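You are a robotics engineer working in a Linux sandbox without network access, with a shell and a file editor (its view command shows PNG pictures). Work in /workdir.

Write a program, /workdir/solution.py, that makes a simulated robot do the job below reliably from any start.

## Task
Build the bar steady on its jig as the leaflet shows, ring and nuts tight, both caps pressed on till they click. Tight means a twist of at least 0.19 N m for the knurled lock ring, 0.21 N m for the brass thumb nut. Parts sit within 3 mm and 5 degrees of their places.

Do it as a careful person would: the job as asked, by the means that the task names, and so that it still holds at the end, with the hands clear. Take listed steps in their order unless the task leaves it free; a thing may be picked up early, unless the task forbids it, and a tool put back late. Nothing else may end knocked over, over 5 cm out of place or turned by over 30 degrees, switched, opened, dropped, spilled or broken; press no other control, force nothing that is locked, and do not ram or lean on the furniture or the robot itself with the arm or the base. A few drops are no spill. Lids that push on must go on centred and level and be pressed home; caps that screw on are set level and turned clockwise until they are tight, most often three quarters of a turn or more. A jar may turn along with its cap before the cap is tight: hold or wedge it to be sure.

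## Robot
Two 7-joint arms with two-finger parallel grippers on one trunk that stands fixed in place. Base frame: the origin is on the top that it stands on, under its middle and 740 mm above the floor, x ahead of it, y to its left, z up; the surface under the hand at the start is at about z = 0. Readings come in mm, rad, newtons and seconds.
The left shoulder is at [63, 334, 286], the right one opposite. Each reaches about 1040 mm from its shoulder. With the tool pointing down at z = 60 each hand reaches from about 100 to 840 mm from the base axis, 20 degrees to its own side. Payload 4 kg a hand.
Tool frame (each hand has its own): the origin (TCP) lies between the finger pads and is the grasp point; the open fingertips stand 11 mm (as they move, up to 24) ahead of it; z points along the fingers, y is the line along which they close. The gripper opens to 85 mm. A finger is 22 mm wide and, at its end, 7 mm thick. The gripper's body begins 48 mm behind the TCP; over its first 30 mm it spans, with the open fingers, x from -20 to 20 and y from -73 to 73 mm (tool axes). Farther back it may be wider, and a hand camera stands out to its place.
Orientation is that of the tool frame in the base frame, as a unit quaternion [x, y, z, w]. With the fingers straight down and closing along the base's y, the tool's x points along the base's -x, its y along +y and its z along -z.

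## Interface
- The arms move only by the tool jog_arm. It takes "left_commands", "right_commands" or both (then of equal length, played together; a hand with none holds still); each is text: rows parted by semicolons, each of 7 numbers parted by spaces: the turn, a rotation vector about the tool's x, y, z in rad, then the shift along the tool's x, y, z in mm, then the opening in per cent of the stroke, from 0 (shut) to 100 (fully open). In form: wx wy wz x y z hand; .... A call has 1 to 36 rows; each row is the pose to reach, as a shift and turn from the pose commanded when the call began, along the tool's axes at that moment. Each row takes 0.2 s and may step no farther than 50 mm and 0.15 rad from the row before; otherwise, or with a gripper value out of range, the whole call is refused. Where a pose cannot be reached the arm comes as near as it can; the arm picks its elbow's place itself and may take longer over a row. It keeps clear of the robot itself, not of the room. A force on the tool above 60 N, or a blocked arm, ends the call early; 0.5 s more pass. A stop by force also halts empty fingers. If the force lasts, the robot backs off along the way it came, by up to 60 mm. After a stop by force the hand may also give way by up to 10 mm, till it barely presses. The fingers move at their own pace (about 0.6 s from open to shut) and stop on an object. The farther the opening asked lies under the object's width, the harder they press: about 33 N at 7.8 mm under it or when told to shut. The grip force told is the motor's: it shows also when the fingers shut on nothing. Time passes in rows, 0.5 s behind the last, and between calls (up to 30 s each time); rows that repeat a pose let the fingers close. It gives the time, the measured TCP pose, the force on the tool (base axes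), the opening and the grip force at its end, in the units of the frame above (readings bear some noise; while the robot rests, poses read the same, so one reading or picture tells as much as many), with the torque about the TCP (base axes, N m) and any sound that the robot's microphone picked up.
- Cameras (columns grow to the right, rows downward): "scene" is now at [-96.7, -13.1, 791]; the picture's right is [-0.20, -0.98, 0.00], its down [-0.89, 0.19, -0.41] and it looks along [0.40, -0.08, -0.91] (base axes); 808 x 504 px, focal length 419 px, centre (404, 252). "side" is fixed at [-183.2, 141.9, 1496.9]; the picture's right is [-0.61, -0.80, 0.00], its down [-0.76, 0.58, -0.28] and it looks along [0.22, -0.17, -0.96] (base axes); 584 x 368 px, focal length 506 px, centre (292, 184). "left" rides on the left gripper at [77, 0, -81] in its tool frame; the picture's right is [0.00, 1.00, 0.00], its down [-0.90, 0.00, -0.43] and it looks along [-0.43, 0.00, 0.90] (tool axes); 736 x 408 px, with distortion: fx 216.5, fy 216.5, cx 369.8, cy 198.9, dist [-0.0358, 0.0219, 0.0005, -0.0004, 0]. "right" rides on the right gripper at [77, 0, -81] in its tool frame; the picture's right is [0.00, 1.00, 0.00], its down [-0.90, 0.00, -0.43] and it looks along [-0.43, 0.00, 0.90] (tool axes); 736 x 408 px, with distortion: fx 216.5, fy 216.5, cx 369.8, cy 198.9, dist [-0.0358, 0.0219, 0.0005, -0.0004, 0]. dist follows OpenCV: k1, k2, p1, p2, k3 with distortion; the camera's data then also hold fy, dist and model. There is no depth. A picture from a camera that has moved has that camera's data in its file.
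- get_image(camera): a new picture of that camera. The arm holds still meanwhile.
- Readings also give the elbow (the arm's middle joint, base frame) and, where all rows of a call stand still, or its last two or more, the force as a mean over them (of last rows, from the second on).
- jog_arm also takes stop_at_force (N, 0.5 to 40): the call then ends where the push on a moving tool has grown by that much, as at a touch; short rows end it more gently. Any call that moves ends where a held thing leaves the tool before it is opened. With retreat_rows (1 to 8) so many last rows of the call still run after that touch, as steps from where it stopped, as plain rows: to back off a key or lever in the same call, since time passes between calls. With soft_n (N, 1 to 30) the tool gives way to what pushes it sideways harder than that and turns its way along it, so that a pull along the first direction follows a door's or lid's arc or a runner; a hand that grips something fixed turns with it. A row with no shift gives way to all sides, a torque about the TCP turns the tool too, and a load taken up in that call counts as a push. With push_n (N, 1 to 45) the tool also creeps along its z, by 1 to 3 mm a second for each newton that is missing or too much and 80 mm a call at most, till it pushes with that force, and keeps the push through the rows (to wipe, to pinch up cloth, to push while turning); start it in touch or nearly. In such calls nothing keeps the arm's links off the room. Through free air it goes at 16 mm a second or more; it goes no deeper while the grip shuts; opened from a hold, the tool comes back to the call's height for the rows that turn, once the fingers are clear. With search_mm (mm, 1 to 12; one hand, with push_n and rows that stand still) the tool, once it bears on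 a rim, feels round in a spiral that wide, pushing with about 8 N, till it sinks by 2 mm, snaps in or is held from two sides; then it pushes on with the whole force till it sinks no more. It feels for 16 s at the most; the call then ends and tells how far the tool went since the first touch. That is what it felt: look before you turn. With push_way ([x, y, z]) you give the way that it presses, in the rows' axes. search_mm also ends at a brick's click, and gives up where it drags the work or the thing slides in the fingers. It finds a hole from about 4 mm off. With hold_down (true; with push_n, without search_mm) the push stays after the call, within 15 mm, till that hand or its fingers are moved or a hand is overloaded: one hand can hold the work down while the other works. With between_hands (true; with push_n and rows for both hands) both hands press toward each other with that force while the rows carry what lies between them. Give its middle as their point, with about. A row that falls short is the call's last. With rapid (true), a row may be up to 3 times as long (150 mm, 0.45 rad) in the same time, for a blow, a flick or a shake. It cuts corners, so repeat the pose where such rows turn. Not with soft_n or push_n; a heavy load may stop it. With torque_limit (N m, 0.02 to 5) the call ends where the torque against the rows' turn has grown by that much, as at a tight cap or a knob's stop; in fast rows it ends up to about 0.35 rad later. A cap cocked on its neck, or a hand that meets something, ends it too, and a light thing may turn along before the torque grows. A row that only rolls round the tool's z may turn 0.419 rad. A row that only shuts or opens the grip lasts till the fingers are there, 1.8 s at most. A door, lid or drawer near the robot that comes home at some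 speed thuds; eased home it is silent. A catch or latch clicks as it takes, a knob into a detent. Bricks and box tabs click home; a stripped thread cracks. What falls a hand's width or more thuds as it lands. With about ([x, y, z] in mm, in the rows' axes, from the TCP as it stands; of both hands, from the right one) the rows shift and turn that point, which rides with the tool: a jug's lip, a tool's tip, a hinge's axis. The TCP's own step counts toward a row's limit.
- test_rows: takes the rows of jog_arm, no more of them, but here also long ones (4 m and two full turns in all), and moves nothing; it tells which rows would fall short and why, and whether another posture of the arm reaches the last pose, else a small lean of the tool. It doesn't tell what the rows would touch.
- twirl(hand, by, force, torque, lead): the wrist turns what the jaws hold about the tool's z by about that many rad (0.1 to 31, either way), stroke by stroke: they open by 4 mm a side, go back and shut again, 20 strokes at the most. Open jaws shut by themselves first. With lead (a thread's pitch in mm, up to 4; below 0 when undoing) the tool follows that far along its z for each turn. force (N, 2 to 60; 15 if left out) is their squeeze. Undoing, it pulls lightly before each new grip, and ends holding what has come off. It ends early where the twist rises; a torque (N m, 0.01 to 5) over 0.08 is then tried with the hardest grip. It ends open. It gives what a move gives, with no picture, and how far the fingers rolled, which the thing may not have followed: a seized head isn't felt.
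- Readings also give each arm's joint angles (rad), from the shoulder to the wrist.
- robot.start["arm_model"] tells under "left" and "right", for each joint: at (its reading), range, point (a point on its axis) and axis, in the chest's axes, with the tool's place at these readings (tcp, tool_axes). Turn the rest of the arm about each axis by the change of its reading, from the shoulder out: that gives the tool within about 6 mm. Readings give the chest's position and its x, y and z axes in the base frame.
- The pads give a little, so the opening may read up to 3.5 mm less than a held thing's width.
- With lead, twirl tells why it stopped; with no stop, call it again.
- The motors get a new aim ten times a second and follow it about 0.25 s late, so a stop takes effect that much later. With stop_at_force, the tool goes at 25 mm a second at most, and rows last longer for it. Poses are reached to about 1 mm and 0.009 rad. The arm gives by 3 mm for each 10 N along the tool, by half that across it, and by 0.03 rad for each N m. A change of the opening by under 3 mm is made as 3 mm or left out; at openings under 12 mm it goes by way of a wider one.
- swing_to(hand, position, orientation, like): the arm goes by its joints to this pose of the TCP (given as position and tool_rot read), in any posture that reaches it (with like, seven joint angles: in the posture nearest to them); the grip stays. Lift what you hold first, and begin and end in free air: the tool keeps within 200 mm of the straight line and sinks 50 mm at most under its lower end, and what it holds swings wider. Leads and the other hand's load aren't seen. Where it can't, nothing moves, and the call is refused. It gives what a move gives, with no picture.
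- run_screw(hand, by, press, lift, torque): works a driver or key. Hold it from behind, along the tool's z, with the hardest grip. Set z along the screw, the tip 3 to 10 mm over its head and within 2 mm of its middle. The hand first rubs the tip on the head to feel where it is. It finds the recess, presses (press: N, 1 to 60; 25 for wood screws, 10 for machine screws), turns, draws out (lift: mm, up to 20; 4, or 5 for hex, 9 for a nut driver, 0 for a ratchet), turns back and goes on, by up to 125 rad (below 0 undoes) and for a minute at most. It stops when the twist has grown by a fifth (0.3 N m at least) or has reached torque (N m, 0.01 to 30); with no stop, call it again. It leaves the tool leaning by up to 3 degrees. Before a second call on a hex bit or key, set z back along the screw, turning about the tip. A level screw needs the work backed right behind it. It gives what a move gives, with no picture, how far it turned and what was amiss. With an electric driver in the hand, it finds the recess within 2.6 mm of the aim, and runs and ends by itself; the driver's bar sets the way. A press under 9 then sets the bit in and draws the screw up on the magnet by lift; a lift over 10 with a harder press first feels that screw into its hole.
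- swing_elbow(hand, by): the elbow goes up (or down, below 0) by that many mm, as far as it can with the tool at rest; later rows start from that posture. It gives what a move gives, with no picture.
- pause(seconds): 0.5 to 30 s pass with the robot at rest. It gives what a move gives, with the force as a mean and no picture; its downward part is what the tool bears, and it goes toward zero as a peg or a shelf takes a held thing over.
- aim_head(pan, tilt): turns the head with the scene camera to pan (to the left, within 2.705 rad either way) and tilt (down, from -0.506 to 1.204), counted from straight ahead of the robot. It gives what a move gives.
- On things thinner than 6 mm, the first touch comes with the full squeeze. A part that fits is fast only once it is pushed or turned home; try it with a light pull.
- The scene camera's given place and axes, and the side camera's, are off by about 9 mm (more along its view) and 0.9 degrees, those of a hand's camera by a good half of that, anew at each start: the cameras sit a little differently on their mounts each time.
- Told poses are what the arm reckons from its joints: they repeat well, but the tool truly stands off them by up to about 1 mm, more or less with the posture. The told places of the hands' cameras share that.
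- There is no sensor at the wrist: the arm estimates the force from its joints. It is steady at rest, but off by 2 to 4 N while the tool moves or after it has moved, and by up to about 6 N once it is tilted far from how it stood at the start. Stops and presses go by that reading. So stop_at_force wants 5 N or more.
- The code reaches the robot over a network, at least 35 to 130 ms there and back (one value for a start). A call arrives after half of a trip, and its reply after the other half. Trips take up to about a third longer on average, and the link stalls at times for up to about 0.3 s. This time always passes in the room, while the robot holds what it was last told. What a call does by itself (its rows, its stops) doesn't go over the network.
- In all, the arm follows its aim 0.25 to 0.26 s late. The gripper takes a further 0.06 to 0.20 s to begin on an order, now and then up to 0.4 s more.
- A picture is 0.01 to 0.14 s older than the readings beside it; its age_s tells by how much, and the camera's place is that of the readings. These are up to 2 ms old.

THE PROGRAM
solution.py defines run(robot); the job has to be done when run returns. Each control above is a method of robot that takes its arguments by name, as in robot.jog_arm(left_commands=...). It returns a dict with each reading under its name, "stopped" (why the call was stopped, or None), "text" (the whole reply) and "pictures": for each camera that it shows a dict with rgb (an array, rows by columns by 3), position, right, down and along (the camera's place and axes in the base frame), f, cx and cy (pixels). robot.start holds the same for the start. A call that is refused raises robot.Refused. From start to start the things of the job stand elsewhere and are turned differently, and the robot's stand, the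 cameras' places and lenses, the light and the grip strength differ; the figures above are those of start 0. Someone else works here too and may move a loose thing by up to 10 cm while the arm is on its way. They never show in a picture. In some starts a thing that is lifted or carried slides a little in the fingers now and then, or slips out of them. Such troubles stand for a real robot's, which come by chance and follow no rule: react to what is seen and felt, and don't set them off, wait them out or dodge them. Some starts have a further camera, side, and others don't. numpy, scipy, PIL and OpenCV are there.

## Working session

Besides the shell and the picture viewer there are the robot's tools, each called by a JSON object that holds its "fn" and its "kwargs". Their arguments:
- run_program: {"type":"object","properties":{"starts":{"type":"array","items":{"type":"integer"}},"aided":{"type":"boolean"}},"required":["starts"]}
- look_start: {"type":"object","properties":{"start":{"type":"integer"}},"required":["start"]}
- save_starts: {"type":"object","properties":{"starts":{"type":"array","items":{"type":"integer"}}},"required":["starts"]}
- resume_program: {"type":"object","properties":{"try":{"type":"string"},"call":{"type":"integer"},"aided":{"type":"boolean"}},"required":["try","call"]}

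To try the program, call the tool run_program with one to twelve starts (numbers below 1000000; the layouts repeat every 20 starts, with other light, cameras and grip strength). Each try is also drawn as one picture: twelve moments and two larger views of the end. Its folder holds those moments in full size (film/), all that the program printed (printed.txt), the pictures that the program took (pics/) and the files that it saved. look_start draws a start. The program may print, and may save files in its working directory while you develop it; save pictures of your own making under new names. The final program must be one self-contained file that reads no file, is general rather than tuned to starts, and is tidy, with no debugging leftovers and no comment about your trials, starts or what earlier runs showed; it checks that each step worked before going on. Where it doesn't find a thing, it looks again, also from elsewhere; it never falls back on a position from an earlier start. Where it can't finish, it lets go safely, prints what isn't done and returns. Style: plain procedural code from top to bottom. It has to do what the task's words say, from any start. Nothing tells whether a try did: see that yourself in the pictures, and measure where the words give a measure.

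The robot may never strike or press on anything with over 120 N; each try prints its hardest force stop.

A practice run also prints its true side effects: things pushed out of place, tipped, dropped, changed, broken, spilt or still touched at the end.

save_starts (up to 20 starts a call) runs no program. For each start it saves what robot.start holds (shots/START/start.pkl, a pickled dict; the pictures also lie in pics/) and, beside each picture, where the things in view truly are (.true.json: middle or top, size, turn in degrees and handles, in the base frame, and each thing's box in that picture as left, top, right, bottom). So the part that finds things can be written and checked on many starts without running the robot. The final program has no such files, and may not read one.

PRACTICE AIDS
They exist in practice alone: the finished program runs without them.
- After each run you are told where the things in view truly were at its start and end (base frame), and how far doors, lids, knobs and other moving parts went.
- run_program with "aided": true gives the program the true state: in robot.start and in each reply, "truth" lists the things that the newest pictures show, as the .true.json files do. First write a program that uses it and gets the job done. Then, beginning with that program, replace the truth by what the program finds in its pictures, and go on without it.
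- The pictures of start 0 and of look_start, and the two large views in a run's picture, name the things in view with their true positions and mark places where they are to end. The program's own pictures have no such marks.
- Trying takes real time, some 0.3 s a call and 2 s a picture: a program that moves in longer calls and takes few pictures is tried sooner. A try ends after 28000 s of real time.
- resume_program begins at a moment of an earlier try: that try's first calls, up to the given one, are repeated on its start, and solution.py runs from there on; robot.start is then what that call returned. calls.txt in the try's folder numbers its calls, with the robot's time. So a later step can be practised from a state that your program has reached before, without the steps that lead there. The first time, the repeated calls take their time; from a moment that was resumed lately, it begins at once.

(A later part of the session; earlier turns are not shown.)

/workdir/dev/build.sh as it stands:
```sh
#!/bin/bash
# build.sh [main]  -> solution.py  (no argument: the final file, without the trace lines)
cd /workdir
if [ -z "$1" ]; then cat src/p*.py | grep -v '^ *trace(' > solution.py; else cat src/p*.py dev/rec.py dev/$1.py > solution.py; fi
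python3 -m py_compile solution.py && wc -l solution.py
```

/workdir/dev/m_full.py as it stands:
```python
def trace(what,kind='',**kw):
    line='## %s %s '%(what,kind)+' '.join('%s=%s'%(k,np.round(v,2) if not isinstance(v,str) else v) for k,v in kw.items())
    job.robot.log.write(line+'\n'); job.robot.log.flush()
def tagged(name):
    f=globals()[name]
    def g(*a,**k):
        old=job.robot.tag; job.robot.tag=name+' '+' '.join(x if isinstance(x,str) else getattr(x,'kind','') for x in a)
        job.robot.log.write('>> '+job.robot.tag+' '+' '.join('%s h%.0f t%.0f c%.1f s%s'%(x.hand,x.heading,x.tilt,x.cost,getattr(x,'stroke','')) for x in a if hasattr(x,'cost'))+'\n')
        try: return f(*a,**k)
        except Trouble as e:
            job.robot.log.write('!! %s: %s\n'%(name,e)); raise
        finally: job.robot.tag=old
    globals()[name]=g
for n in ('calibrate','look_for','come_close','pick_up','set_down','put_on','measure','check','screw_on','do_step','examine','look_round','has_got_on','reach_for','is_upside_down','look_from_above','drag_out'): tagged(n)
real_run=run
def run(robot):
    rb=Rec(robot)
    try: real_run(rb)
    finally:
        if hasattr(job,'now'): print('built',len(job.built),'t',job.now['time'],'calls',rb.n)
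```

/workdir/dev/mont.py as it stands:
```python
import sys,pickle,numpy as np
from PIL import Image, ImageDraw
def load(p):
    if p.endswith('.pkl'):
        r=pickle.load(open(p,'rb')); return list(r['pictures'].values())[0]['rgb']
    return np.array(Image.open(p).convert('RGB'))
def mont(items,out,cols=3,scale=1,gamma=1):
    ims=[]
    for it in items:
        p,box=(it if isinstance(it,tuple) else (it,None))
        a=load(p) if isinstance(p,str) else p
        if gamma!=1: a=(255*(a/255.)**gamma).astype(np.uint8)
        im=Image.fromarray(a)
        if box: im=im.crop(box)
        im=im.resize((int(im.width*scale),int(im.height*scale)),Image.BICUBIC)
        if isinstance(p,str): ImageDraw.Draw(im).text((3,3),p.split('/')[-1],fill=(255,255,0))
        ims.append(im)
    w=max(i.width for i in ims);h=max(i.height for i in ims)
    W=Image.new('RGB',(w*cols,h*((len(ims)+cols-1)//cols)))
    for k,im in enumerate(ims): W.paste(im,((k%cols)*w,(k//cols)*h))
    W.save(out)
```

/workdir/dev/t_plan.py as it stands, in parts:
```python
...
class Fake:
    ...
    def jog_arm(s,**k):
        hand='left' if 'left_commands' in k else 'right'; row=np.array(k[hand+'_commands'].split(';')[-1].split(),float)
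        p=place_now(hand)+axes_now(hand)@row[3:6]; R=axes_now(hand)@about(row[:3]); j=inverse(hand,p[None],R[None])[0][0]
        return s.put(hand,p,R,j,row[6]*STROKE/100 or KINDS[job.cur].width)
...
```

View /workdir/tmp/a.png

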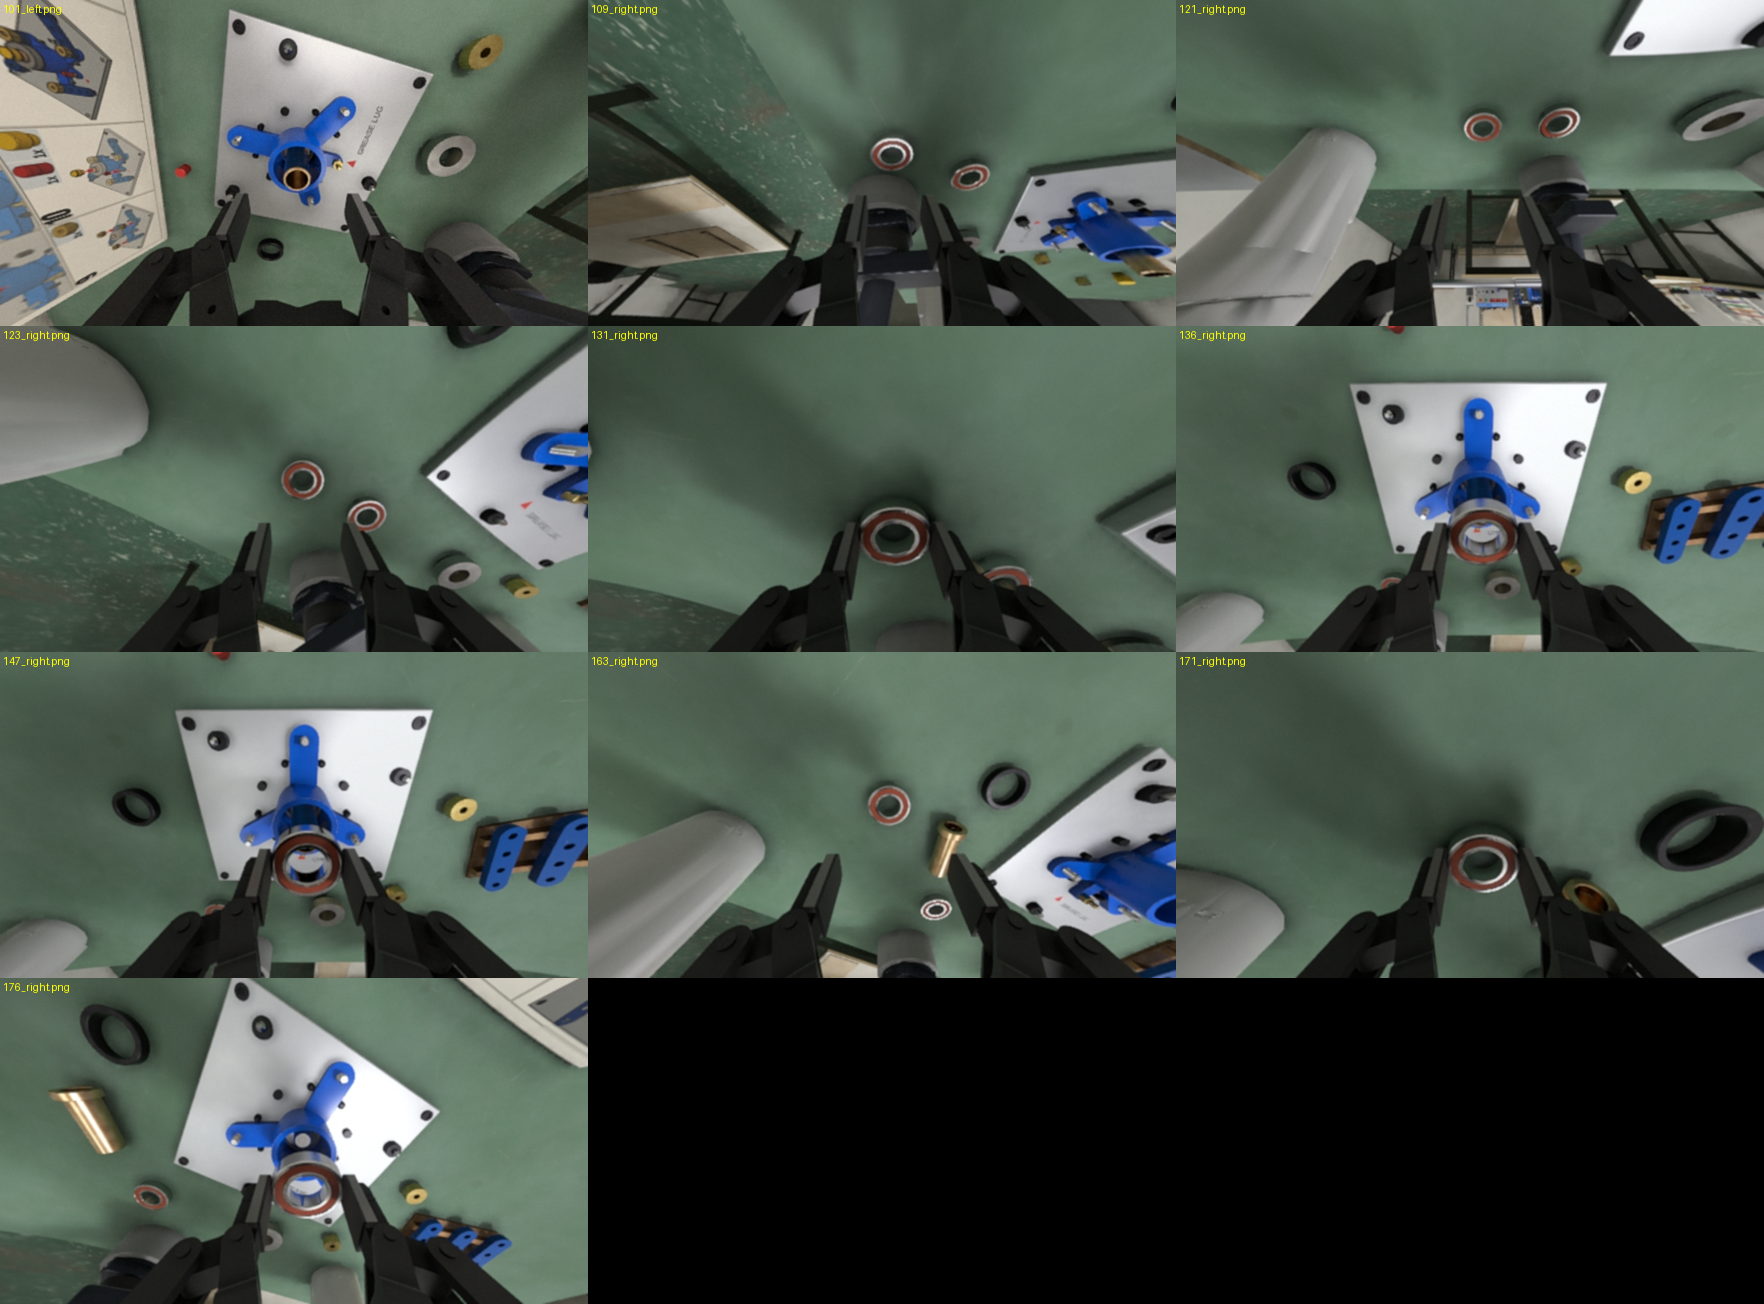

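```bash
cd /workdir && (cat dev/m_full.py; echo 'del STEPS[5:]') > dev/m_five.py && dev/build.sh m_five && cat dev/sm.sh dev/lg.sh dev/sub.py dev/lib.py
```

```text
2077 solution.py
#!/bin/bash
# sm.sh RUN [from-pattern]: compact story
awk '/^[0-9]+ /{n=$1} /get_image/{match($0,/ p[0-9][0-9][0-9]/); p=substr($0,RSTART+1,4)} /^>> (do_step|pick_up|set_down|look_for|put_on|reach_for)|^!! do_step|^## (DROP|examine|top|tamp)/{print n,p,$0}' runs/$1/log.txt | sed 's/  */ /g; s/\[ /[/g' | awk -v pat="${2:-.}" '$0~pat{on=1} on' | cut -c1-170
#!/bin/bash
# lg.sh run from to : compact log lines by call number
awk -v a=$2 -v b=$3 '/^[0-9]+ /{n=$1} n>=a && n<=b' runs/$1/log.txt | sed "s/ j\[[^]]*\]//; s/{'hand': '[a-z]*'}//; s/jog_arm {}/jog/; s/, /,/g; s/dj .*dp [0-9.]*//; s/ \[[0-9.]*\]$//; s/the force on the tool changed.*//" | cut -c1-${4:-200}
def sub(f,*pairs):
    f='/workdir/src/'+f.replace('.py','')+'.py'; s=open(f).read()
    for a,b in pairs:
        assert s.count(a)==1,(f,a,s.count(a)); s=s.replace(a,b)
    open(f,'w').write(s)
def between(f,a,b,new):
    f='/workdir/src/'+f.replace('.py','')+'.py'; s=open(f).read(); i=s.index(a); j=s.index(b,i+1) if b else len(s)
    open(f,'w').write(s[:i]+new+s[j:])
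import pickle,json,time,sys,glob,os
exec(''.join(open(f).read() for f in sorted(glob.glob('/workdir/src/p*.py'))))
exec(open('/workdir/dev/rec.py').read())
sys.path.insert(0,'/workdir/dev'); from mont import mont
def loadp(f):
    d=pickle.load(open(f,'rb')); d['pic']['rgb']=cv2.imdecode(d['pic']['png'],1); d['file']=f; return d
def allp(pat,tag=''):
    out=[]
    for f in sorted(glob.glob(pat)):
        d=pickle.load(open(f,'rb'))
        if d['tag'].startswith(tag): out.append(loadp(f))
    return out
def crop(im,c,r=60,k=2):
    x,y=int(c[0]),int(c[1]); p=cv2.copyMakeBorder(im,r,r,r,r,cv2.BORDER_CONSTANT)
    x=np.clip(x,0,im.shape[1]-1); y=np.clip(y,0,im.shape[0]-1)
    return cv2.resize(p[y:y+2*r,x:x+2*r],None,fx=k,fy=k,interpolation=cv2.INTER_CUBIC)
def setup(d):
    s=int(d['file'].split('start')[1].split('/')[0])
    st=pickle.load(open(f'/workdir/shots/{s%20}/start.pkl','rb'))
    if not hasattr(job,'arms'): begin(SimpleNamespace(start=st))
    job.now=d['now']; job.jig=d['jig']; job.leaflet=d['leaflet']
def mkview(d,fix=None):
    setup(d); v=view_of(d['pic'],fix); add_plain_layers(v)
    return without(v,own_hand(d['cam'])) if d['cam'] in HANDS else v
def calib(run,show=False):
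    out={}
    for h in HANDS:
        D=[d for d in allp(run+'/p*.pkl','jig') if d['cam']==h]
        V=[mkview(d) for d in D]; R=[find_jig(v,d['jig']) for v,d in zip(V,D)]
        ok=[k for k,r in enumerate(R) if r[1]>0.5]
        if not ok: continue
        fix,jig,share=fit_camera([V[k] for k in ok],[R[k][0] for k in ok]); out[h]=(fix,jig)
        if show: print(run,h,np.array([r[1] for r in R]),'fix',np.degrees(fix[:3]),fix[3:6],'%.4f'%fix[6],'jig',jig,'%.2f'%share)
    return out
def restore(d):
    v=mkview(d,d['fix'][d['cam']]); st=dict(d['state']); job.fix=d['fix']
    for k in ('built','loose'): st[k]=[SimpleNamespace(**{**vars(thing_at(t.kind,t.pose)),**vars(t)}) for t in st[k] or []]
    for k in ('bare','unseen'):
        if k in st: st[k]=np.unpackbits(st[k])[:BENCH[...,0].size].reshape(BENCH.shape[:2]).astype(bool)
    st['failed']=[f for f in st.get('failed',[]) if not isinstance(f,tuple)]; vars(job).update(st); return v
def rs(x): return str(np.round(x,1)).replace('  ',' ')
```

{"fn": "run_program", "kwargs": {"starts": [120,112,114], "aided": true}}

```text
start 120: the program ran to its end; ended at 395 s after 203 calls; force stops 0; side effects: none; picture: runs/033_start120/film.png
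truly, at the start (base frame, mm): bronze sleeve middle [120.0, 193.0, 35.0], turned 140.0 degrees; blue steady housing middle [389.0, 260.0, 25.0], turned 105.0 degrees; ball bearing middle [118.0, 29.0, 6.0], turned -149.0 degrees; ball bearing middle [29.0, 85.0, 6.0], turned -5.0 degrees; black spacer ring middle [308.0, 93.0, 6.0], turned 25.0 degrees; short link middle [238.0, -361.0, 19.0], turned 14.0 degrees; short link middle [251.0, -416.0, 19.0], turned 14.0 degrees; short link middle [265.0, -471.0, 19.0], turned 14.0 degrees; knurled lock ring middle [125.0, -147.0, 9.0], turned 95.0 degrees; brass thumb nut middle [308.0, -290.0, 8.0], turned -162.0 degrees; brass thumb nut middle [162.0, -251.0, 8.0], turned -123.0 degrees; brass thumb nut middle [466.0, -473.0, 8.0], turned 2.0 degrees; yellow dust cap middle [524.0, -431.0, 10.0], turned 34.0 degrees; red grease cap middle [454.0, -34.0, 8.0], turned -36.0 degrees; leaflet middle [589.0, -91.0, 133.0], turned -88.0 degrees; rusty tack plate middle [450.0, -980.0, 225.0], turned 0.0 degrees
truly, at the end (base frame, mm): bronze sleeve middle [312.0, -105.0, 47.0], turned 96.0 degrees; blue steady housing middle [325.0, -105.0, 37.0], turned -90.0 degrees; ball bearing middle [312.0, -105.0, 50.0], turned -133.0 degrees; ball bearing middle [312.0, -105.0, 26.0], turned -60.0 degrees; black spacer ring middle [312.0, -105.0, 38.0], turned 13.0 degrees; short link middle [238.0, -361.0, 19.0], turned 14.0 degrees; short link middle [251.0, -416.0, 19.0], turned 14.0 degrees; short link middle [265.0, -471.0, 19.0], turned 14.0 degrees; knurled lock ring middle [125.0, -147.0, 9.0], turned 95.0 degrees; brass thumb nut middle [308.0, -290.0, 8.0], turned -162.0 degrees; brass thumb nut middle [162.0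, -251.0, 8.0], turned -123.0 degrees; brass thumb nut middle [466.0, -473.0, 8.0], turned 2.0 degrees; yellow dust cap middle [524.0, -431.0, 10.0], turned 34.0 degrees; red grease cap middle [454.0, -34.0, 8.0], turned -36.0 degrees
the right arm was stopped on its way: stopped (right hand): the held thing left the tool; the commanded pose is now the measured one; trying again
The bar steady is built.
built 5 t 394.7 calls 203

start 112: the program ran to its end; ended at 272 s after 152 calls; force stops 0; side effects: none; picture: runs/033_start112/film.png
truly, at the start (base frame, mm): bronze sleeve middle [248.0, 297.0, 35.0], turned -163.0 degrees; blue steady housing middle [367.0, 270.0, 25.0], turned -100.0 degrees; ball bearing middle [359.0, 426.0, 6.0], turned 59.0 degrees; ball bearing middle [213.0, 141.0, 6.0], turned -64.0 degrees; black spacer ring middle [53.0, 193.0, 6.0], turned -151.0 degrees; short link middle [348.0, -305.0, 19.0], turned -28.0 degrees; short link middle [322.0, -356.0, 19.0], turned -28.0 degrees; short link middle [295.0, -406.0, 19.0], turned -28.0 degrees; knurled lock ring middle [68.0, -235.0, 9.0], turned 16.0 degrees; brass thumb nut middle [115.0, -555.0, 8.0], turned 116.0 degrees; brass thumb nut middle [356.0, -476.0, 8.0], turned 78.0 degrees; brass thumb nut middle [415.0, -515.0, 8.0], turned -92.0 degrees; yellow dust cap middle [442.0, -292.0, 10.0], turned -44.0 degrees; red grease cap middle [138.0, -57.0, 8.0], turned 47.0 degrees; leaflet middle [598.0, -184.0, 133.0], turned -85.0 degrees; rusty tack plate middle [450.0, -980.0, 225.0], turned 0.0 degrees
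truly, at the end (base frame, mm): bronze sleeve middle [312.0, -105.0, 47.0], turned 172.0 degrees; blue steady housing middle [325.0, -105.0, 37.0], turned -90.0 degrees; ball bearing middle [312.0, -105.0, 50.0], turned -15.0 degrees; ball bearing middle [312.0, -105.0, 26.0], turned -95.0 degrees; black spacer ring middle [312.0, -104.0, 38.0], turned 158.0 degrees; short link middle [348.0, -305.0, 19.0], turned -28.0 degrees; short link middle [322.0, -356.0, 19.0], turned -28.0 degrees; short link middle [295.0, -406.0, 19.0], turned -28.0 degrees; knurled lock ring middle [68.0, -235.0, 9.0], turned 16.0 degrees; brass thumb nut middle [115.0, -555.0, 8.0], turned 116.0 degrees; brass thumb nut middle [356.0, -476.0, 8.0], turned 78.0 degrees; brass thumb nut middle [415.0, -515.0, 8.0], turned -92.0 degrees; yellow dust cap middle [442.0, -292.0, 10.0], turned -44.0 degrees; red grease cap middle [138.0, -57.0, 8.0], turned 47.0 degrees
The bar steady is built.
built 5 t 271.8 calls 152

start 114: the program ran to its end; ended at 367 s after 214 calls; force stops 0; side effects: none; picture: runs/033_start114/film.png
truly, at the start (base frame, mm): bronze sleeve middle [247.0, -317.0, 35.0], turned -27.0 degrees; blue steady housing middle [387.0, 301.0, 25.0], turned -25.0 degrees; ball bearing middle [266.0, 114.0, 6.0], turned 139.0 degrees; ball bearing middle [94.0, -78.0, 6.0], turned -158.0 degrees; black spacer ring middle [106.0, 199.0, 6.0], turned -78.0 degrees; short link middle [394.0, -352.0, 19.0], turned -2.0 degrees; short link middle [392.0, -409.0, 19.0], turned -2.0 degrees; short link middle [391.0, -466.0, 19.0], turned -2.0 degrees; knurled lock ring middle [175.0, -569.0, 9.0], turned 64.0 degrees; brass thumb nut middle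 [300.0, -427.0, 8.0], turned 160.0 degrees; brass thumb nut middle [470.0, -256.0, 8.0], turned -55.0 degrees; brass thumb nut middle [172.0, -440.0, 8.0], turned -48.0 degrees; yellow dust cap middle [173.0, -364.0, 10.0], turned 126.0 degrees; red grease cap middle [374.0, -258.0, 8.0], turned -56.0 degrees; leaflet middle [605.0, -83.0, 133.0], turned -90.0 degrees; wooden link rest middle [392.0, -409.0, 8.0], turned -2.0 degrees
truly, at the end (base frame, mm): bronze sleeve middle [312.0, -105.0, 47.0], turned -15.0 degrees; blue steady housing middle [325.0, -105.0, 37.0], turned -90.0 degrees; ball bearing middle [312.0, -105.0, 26.0], turned 113.0 degrees; ball bearing middle [312.0, -105.0, 50.0], turned -141.0 degrees; black spacer ring middle [312.0, -105.0, 38.0], turned -102.0 degrees; short link middle [394.0, -352.0, 19.0], turned -2.0 degrees; short link middle [392.0, -409.0, 19.0], turned -2.0 degrees; short link middle [391.0, -466.0, 19.0], turned -2.0 degrees; knurled lock ring middle [175.0, -569.0, 9.0], turned 64.0 degrees; brass thumb nut middle [300.0, -427.0, 8.0], turned 160.0 degrees; brass thumb nut middle [470.0, -256.0, 8.0], turned -55.0 degrees; brass thumb nut middle [172.0, -440.0, 8.0], turned -48.0 degrees; yellow dust cap middle [173.0, -364.0, 10.0], turned 126.0 degrees; red grease cap middle [374.0, -258.0, 8.0], turned -56.0 degrees
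the housing does not go on; trying again
the bearing slipped out of the fingers; trying again
The bar steady is built.
built 5 t 366.5 calls 214
```

```bash
cd /workdir; dev/sm.sh 033_start120; grep -n '^## \(measure\|touch\|grip\|check\)' runs/033_start120/log.txt | cut -c1-200; echo; dev/sm.sh 033_start114;  grep -n '^## \(measure\|touch\|grip\|check\)' runs/033_start114/log.txt | cut -c1-200
```

```text
32 p015 >> do_step sleeve 
32 p015 >> look_for sleeve 
38 p018 >> pick_up sleeve right h42 t0 c0.1 s
50 p020 >> put_on sleeve right h-0 t0 c0.0 s
61 p022 >> do_step housing 
61 p022 >> pick_up housing left h480 t0 c0.5 s
74 p024 >> put_on housing left h285 t0 c2.1 s
85 p026 >> do_step bearing 
85 p026 >> pick_up bearing right h78 t-15 c3.4 s
99 p027 >> set_down 
101 p027 !! do_step: the right arm was stopped on its way: stopped (right hand): the held thing left the tool; the commanded pose is now the measured one
102 p027 >> do_step bearing 
104 p028 >> pick_up bearing left h334 t0 c0.0 s
119 p030 >> put_on bearing left h300 t0 c2.9 s
131 p031 ## tamp bearing miss=-0.42
132 p031 >> do_step spacer 
132 p031 >> pick_up spacer left h314 t0 c0.0 s
142 p033 >> put_on spacer left h300 t0 c2.9 s
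153 p034 ## tamp spacer miss=-0.42
154 p034 >> do_step bearing 
154 p034 >> pick_up bearing right h76 t-30 c4.0 s
166 p035 >> set_down 
172 p035 >> pick_up bearing left h332 t0 c0.0 s
187 p037 >> put_on bearing left h300 t0 c2.9 s
199 p038 ## tamp bearing miss=-0.32
56:## grip sleeve shift=-2.23
63:## measure sleeve slide=-0.36 share=0.63 jig=[ 0.98 -0.11  1.47 -0.29]
69:## touch sleeve miss=[-0.98  0.19  1.9 ] sounds=
74:## check sleeve miss=[-0.24  0.07 -0.01 -0.  ] share=0.73
90:## grip housing shift=-0.24
99:## measure housing slide=-0.84 share=0.69 jig=[-0.3   0.03 -0.07  0.03]
103:## touch housing miss=[ 0.62 -0.11 -0.26] sounds=
108:## check housing miss=[-0.34 -0.09  0.56 -0.06] share=0.78
153:## grip bearing shift=0.12
161:## measure bearing slide=0.16 share=0.8 jig=[-0.   -0.18  0.04 -0.  ]
165:## touch bearing miss=[ 0.27  0.27 -0.97] sounds=
186:## grip spacer shift=0.35
194:## measure spacer slide=3.25 share=0.79 jig=[-0.03 -0.13 -0.05 -0.  ]
197:## touch spacer miss=[ 0.3  -0.08 -3.53] sounds=
244:## grip bearing shift=0.14
252:## measure bearing slide=0.61 share=0.8 jig=[ 0.3  -0.03 -0.34 -0.03]
256:## touch bearing miss=[-0.07  0.33  0.3 ] sounds=
266:## check bearing miss=[-0.46  0.2  -0.53 -0.  ] share=0.81

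30 p015 >> do_step sleeve 
30 p015 >> look_for sleeve 
36 p018 >> pick_up sleeve left h287 t0 c0.0 s
48 p020 >> put_on sleeve left h300 t0 c0.0 s
57 p022 >> do_step housing 
57 p022 >> pick_up housing left h366 t0 c0.0 s
67 p024 >> put_on housing left h300 t0 c1.6 s
90 p027 !! do_step: the housing does not go on
91 p027 >> set_down 
99 p027 >> do_step housing 
99 p027 >> pick_up housing right h420 t0 c0.0 s
114 p029 >> put_on housing right h30 t0 c1.6 s
124 p031 >> do_step bearing 
124 p031 >> pick_up bearing right h53 t0 c0.0 s
134 p033 >> put_on bearing right h30 t0 c2.9 s
146 p034 ## tamp bearing miss=-0.02
147 p034 >> do_step spacer 
147 p034 >> pick_up spacer right h-5 t0 c0.3 s
157 p036 >> put_on spacer right h330 t0 c2.9 s
169 p037 ## tamp spacer miss=-0.02
170 p037 >> do_step bearing 
170 p037 >> pick_up bearing left h250 t0 c2.3 s
185 p039 !! do_step: the bearing slipped out of the fingers
187 p039 >> do_step bearing 
189 p040 >> pick_up bearing left h253 t0 c3.0 s
199 p042 >> put_on bearing left h270 t0 c2.8 s
210 p043 ## tamp bearing miss=-0.12
54:## grip sleeve shift=-0.07
61:## measure sleeve slide=0.26 share=0.72 jig=[ 0.13 -0.14 -0.05  0.03]
65:## touch sleeve miss=[-0.43  0.15  0.02] sounds=
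70:## check sleeve miss=[-0.14 -0.05 -0.05 -0.  ] share=0.86
83:## grip housing shift=-0.23
91:## measure housing slide=0.43 share=0.37 jig=[ 0.17 -0.    0.08  0.04]
95:## touch housing miss=[0.41 0.05 6.07] sounds=
97:## touch housing miss=[-0.59  0.69  4.87] sounds=
102:## measure housing slide=0.71 share=0.32 jig=[ 0.12 -0.36 -0.1   0.02]
106:## touch housing miss=[-0.36  0.01  8.46] sounds=
108:## touch housing miss=[-0.09 -0.43  8.16] sounds=
113:## measure housing slide=-0.06 share=0.47 jig=[-0.1  -0.01  0.02  0.06]
117:## touch housing miss=[-0.05 -1.08  7.44] sounds=
119:## touch housing miss=[ 0.12 -1.    7.14] sounds=
150:## grip housing shift=0.2
158:## measure housing slide=-0.77 share=0.68 jig=[ 1.11  0.26 -0.2   0.21]
162:## touch housing miss=[-0.38  0.45 -0.14] sounds=
167:## check housing miss=[0.29 0.18 1.06 0.29] share=0.79
180:## grip bearing shift=-0.76
188:## measure bearing slide=0.4 share=0.78 jig=[ 1.23  0.49 -0.42  0.19]
192:## touch bearing miss=[-0.28  0.02  0.67] sounds=
213:## grip spacer shift=0.13
221:## measure spacer slide=0.09 share=0.81 jig=[ 1.29  0.3  -0.46  0.23]
225:## touch spacer miss=[0.17 0.05 0.12] sounds=
251:## grip bearing shift=-0.03
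273:## grip bearing shift=-0.29
281:## measure bearing slide=0.42 share=0.73 jig=[-0.02 -0.21  0.17  0.01]
285:## touch bearing miss=[ 0.3   0.75 -1.11] sounds=
294:## check bearing miss=[ 0.31  0.07  0.2  -0.  ] share=0.7
```

```bash
cd /workdir && python3 - <<'E'
exec(open('dev/mont.py').read())
d='runs/032_start120/pics/'
box=(270,120,470,330)
mont([(d+n+'_right.png',box) for n in ('131','136','147','171','176','199')],'tmp/a.png',cols=3,scale=3)
E
cat runs/032_start120/pics/136_right.json; cat runs/032_start120/pics/147_right.json
```

```text
{"position": [389.2, -105.7, 207.8], "right": [-0.0041, -1.0, -0.0], "down": [-0.9016, 0.0037, 0.4325], "along": [-0.4324, 0.0018, -0.9016], "f": 216.5, "cx": 369.8, "cy": 198.9, "fy": 216.5, "dist": [-0.0358, 0.0219, 0.0005, -0.0004, 0], "model": "radial", "age_s": 0.091}{"position": [389.6, -104.7, 206.9], "right": [-0.0023, -1.0, -0.0011], "down": [-0.9025, 0.0015, 0.4307], "along": [-0.4307, 0.002, -0.9025], "f": 216.5, "cx": 369.8, "cy": 198.9, "fy": 216.5, "dist": [-0.0358, 0.0219, 0.0005, -0.0004, 0], "model": "radial", "age_s": 0.093}
```

View /workdir/tmp/a.png

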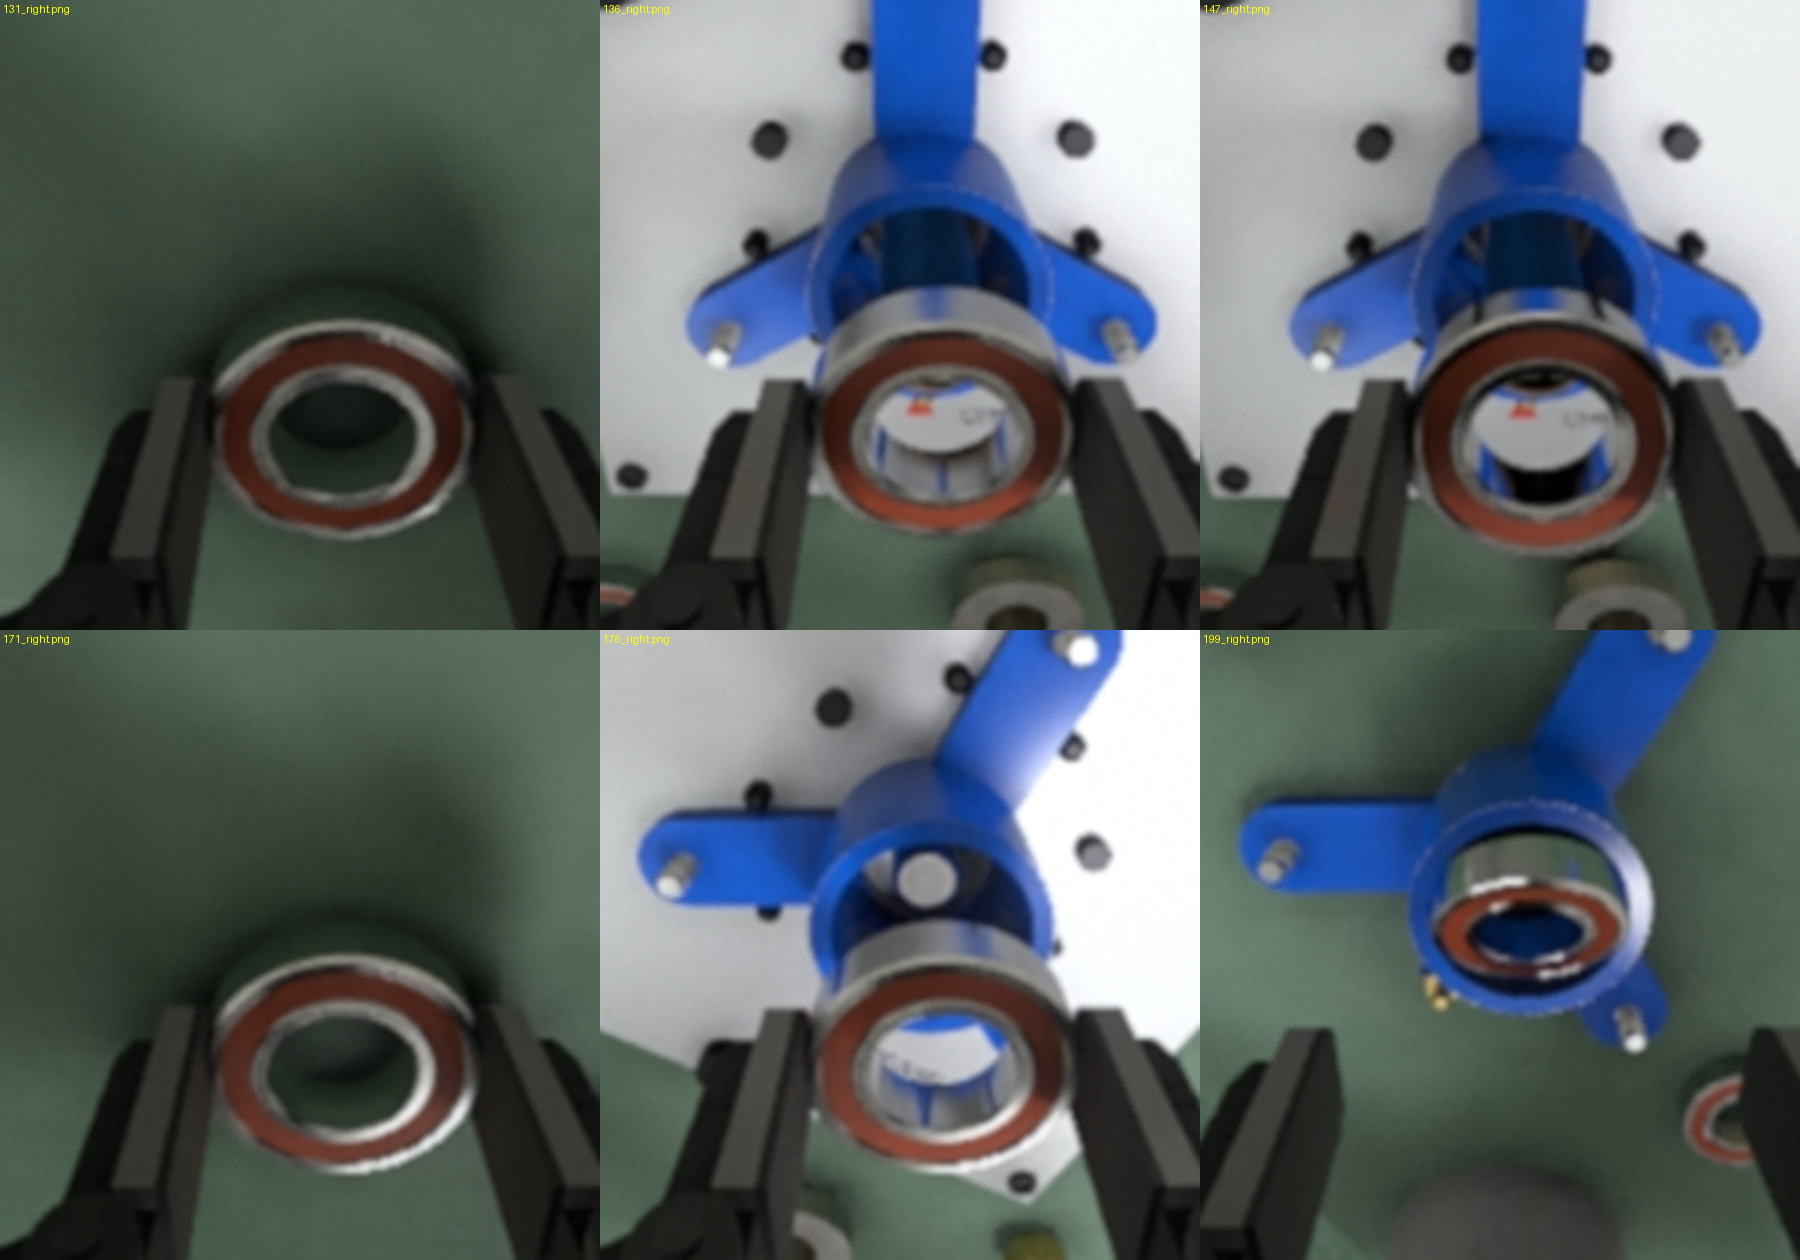

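```bash
cd /workdir && cat > solution.py <<'E'
import numpy as np, pickle
from scipy.spatial.transform import Rotation
def run(robot):
    h='right'
    def show(tag,r):
        print(tag,r['time'],r[h+'_position'],np.round(Rotation.from_quat(r[h+'_tool_rot']).as_matrix()[:,2],4),r[h+'_ft_force'],r[h+'_moment'],r[h+'_width'],r[h+'_finger_force'],r.get('stopped'))
    def pic(tag):
        r=robot.get_image(camera=h); pickle.dump(r,open(tag+'.pkl','wb'))
        for t in r['truth']:
            if t['name'] in('ball bearing','bronze sleeve','blue steady housing'): print('   ',{k:v for k,v in t.items() if k not in('box',)})
    show('start',robot.start); pic('a')
    for k in range(3):
        r=robot.jog_arm(right_commands=';'.join('0 0 0 0 0 %.1f 0'%(5*(i+1)) for i in range(6)),stop_at_force=7); show('feel',r); pic('f%d'%k)
E
```

```text
(no output)
```

{"fn": "resume_program", "kwargs": {"try": "032_start120", "call": 114, "aided": true}}

```text
start 120: the program ran to its end; ended at 238 s after 7 calls; force stops 0; side effects: steady bearing is still touched; picture: runs/034_start120/film.png
truly, at the start (base frame, mm): bronze sleeve middle [120.0, 193.0, 35.0], turned 140.0 degrees; blue steady housing middle [389.0, 260.0, 25.0], turned 105.0 degrees; ball bearing middle [118.0, 29.0, 6.0], turned -149.0 degrees; ball bearing middle [29.0, 85.0, 6.0], turned -5.0 degrees; black spacer ring middle [308.0, 93.0, 6.0], turned 25.0 degrees; short link middle [238.0, -361.0, 19.0], turned 14.0 degrees; short link middle [251.0, -416.0, 19.0], turned 14.0 degrees; short link middle [265.0, -471.0, 19.0], turned 14.0 degrees; knurled lock ring middle [125.0, -147.0, 9.0], turned 95.0 degrees; brass thumb nut middle [308.0, -290.0, 8.0], turned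 -162.0 degrees; brass thumb nut middle [162.0, -251.0, 8.0], turned -123.0 degrees; brass thumb nut middle [466.0, -473.0, 8.0], turned 2.0 degrees; yellow dust cap middle [524.0, -431.0, 10.0], turned 34.0 degrees; red grease cap middle [454.0, -34.0, 8.0], turned -36.0 degrees; leaflet middle [589.0, -91.0, 133.0], turned -88.0 degrees; rusty tack plate middle [450.0, -980.0, 225.0], turned 0.0 degrees
truly, at the end (base frame, mm): bronze sleeve middle [312.0, -105.0, 47.0], turned 99.0 degrees; blue steady housing middle [325.0, -105.0, 37.0], turned -90.0 degrees; ball bearing middle [118.0, 29.0, 6.0], turned -149.0 degrees; ball bearing middle [316.0, -104.0, 87.0], turned -51.0 degrees; black spacer ring middle [308.0, 93.0, 6.0], turned 25.0 degrees; short link middle [238.0, -361.0, 19.0], turned 14.0 degrees; short link middle [251.0, -416.0, 19.0], turned 14.0 degrees; short link middle [265.0, -471.0, 19.0], turned 14.0 degrees; knurled lock ring middle [125.0, -147.0, 9.0], turned 95.0 degrees; brass thumb nut middle [308.0, -290.0, 8.0], turned -162.0 degrees; brass thumb nut middle [162.0, -251.0, 8.0], turned -123.0 degrees; brass thumb nut middle [466.0, -473.0, 8.0], turned 2.0 degrees; yellow dust cap middle [524.0, -431.0, 10.0], turned 34.0 degrees; red grease cap middle [454.0, -34.0, 8.0], turned -36.0 degrees; leaflet middle [589.0, -91.0, 133.0], turned -88.0 degrees; wooden link rest middle [251.0, -416.0, 8.0], turned 14.0 degrees
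004 -0.004 -1.   ] [-1.9, -0.4, 0.4] [0.21, -0.16, -0.07] 46.8 31.7 stopped in row 3 (right hand): the force on the tool changed by as much as was asked; the commanded pose now lies on the row's line, as far along as the tool got
    {'name': 'bronze sleeve', 'centre': [312.0, -105.0, 47.0], 'size': [32.0, 32.0, 70.0], 'yaw': 99.0, 'tilt': 0, 'foot_top_z': [12.0, 82.0]}
    {'name': 'blue steady housing', 'centre': [325.0, -105.0, 37.0], 'size': [149.0, 142.0, 50.0], 'yaw': -90.0, 'tilt': 0, 'foot_top_z': [12.0, 62.0]}
    {'name': 'ball bearing', 'centre': [118.0, 29.0, 6.0], 'size': [47.0, 47.0, 12.0], 'yaw': -149.0, 'tilt': 0, 'foot_top_z': [0.0, 12.0]}
    {'name': 'ball bearing', 'centre': [316.0, -104.0, 88.0], 'size': [47.0, 47.0, 12.0], 'yaw': -50.0, 'tilt': 5, 'foot_top_z': [79.0, 96.0]}
feel 236.6 [313.3, -103.8, 107.3] [ 0.004 -0.002 -1.   ] [-1.1, -1.3, 0.5] [0.22, -0.13, -0.1] 46.8 32.2 stopped in row 2 (right hand): the force on the tool changed by as much as was asked; the commanded pose now lies on the row's line, as far along as the tool got
    {'name': 'bronze sleeve', 'centre': [312.0, -105.0, 47.0], 'size': [32.0, 32.0, 70.0], 'yaw': 99.0, 'tilt': 0, 'foot_top_z': [12.0, 82.0]}
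    {'name': 'blue steady housing', 'centre': [325.0, -105.0, 37.0], 'size': [149.0, 142.0, 50.0], 'yaw': -90.0, 'tilt': 0, 'foot_top_z': [12.0, 62.0]}
    {'name': 'ball bearing', 'centre': [118.0, 29.0, 6.0], 'size': [47.0, 47.0, 12.0], 'yaw': -149.0, 'tilt': 0, 'foot_top_z': [0.0, 12.0]}
    {'name': 'ball bearing', 'centre': [316.0, -104.0, 87.0], 'size': [47.0, 47.0, 12.0], 'yaw': -50.0, 'tilt': 9, 'foot_top_z': [76.0, 98.0]}
feel 237.8 [313.3, -103.8, 106.4] [ 0.004 -0.002 -1.   ] [1.1, -1.3, -1.1] [0.23, 0.33, -0.04] 46.8 32.2 stopped in row 3 (right hand): the force on the tool changed by as much as was asked; the commanded pose now lies on the row's line, as far along as the tool got
    {'name': 'bronze sleeve', 'centre': [312.0, -105.0, 47.0], 'size': [32.0, 32.0, 70.0], 'yaw': 99.0, 'tilt': 0, 'foot_top_z': [12.0, 82.0]}
    {'name': 'blue steady housing', 'centre': [325.0, -105.0, 37.0], 'size': [149.0, 142.0, 50.0], 'yaw': -90.0, 'tilt': 0, 'foot_top_z': [12.0, 62.0]}
    {'name': 'ball bearing', 'centre': [118.0, 29.0, 6.0], 'size': [47.0, 47.0, 12.0], 'yaw': -149.0, 'tilt': 0, 'foot_top_z': [0.0, 12.0]}
    {'name': 'ball bearing', 'centre': [316.0, -104.0, 87.0], 'size': [47.0, 47.0, 12.0], 'yaw': -51.0, 'tilt': 18, 'foot_top_z': [71.0, 103.0]}
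```

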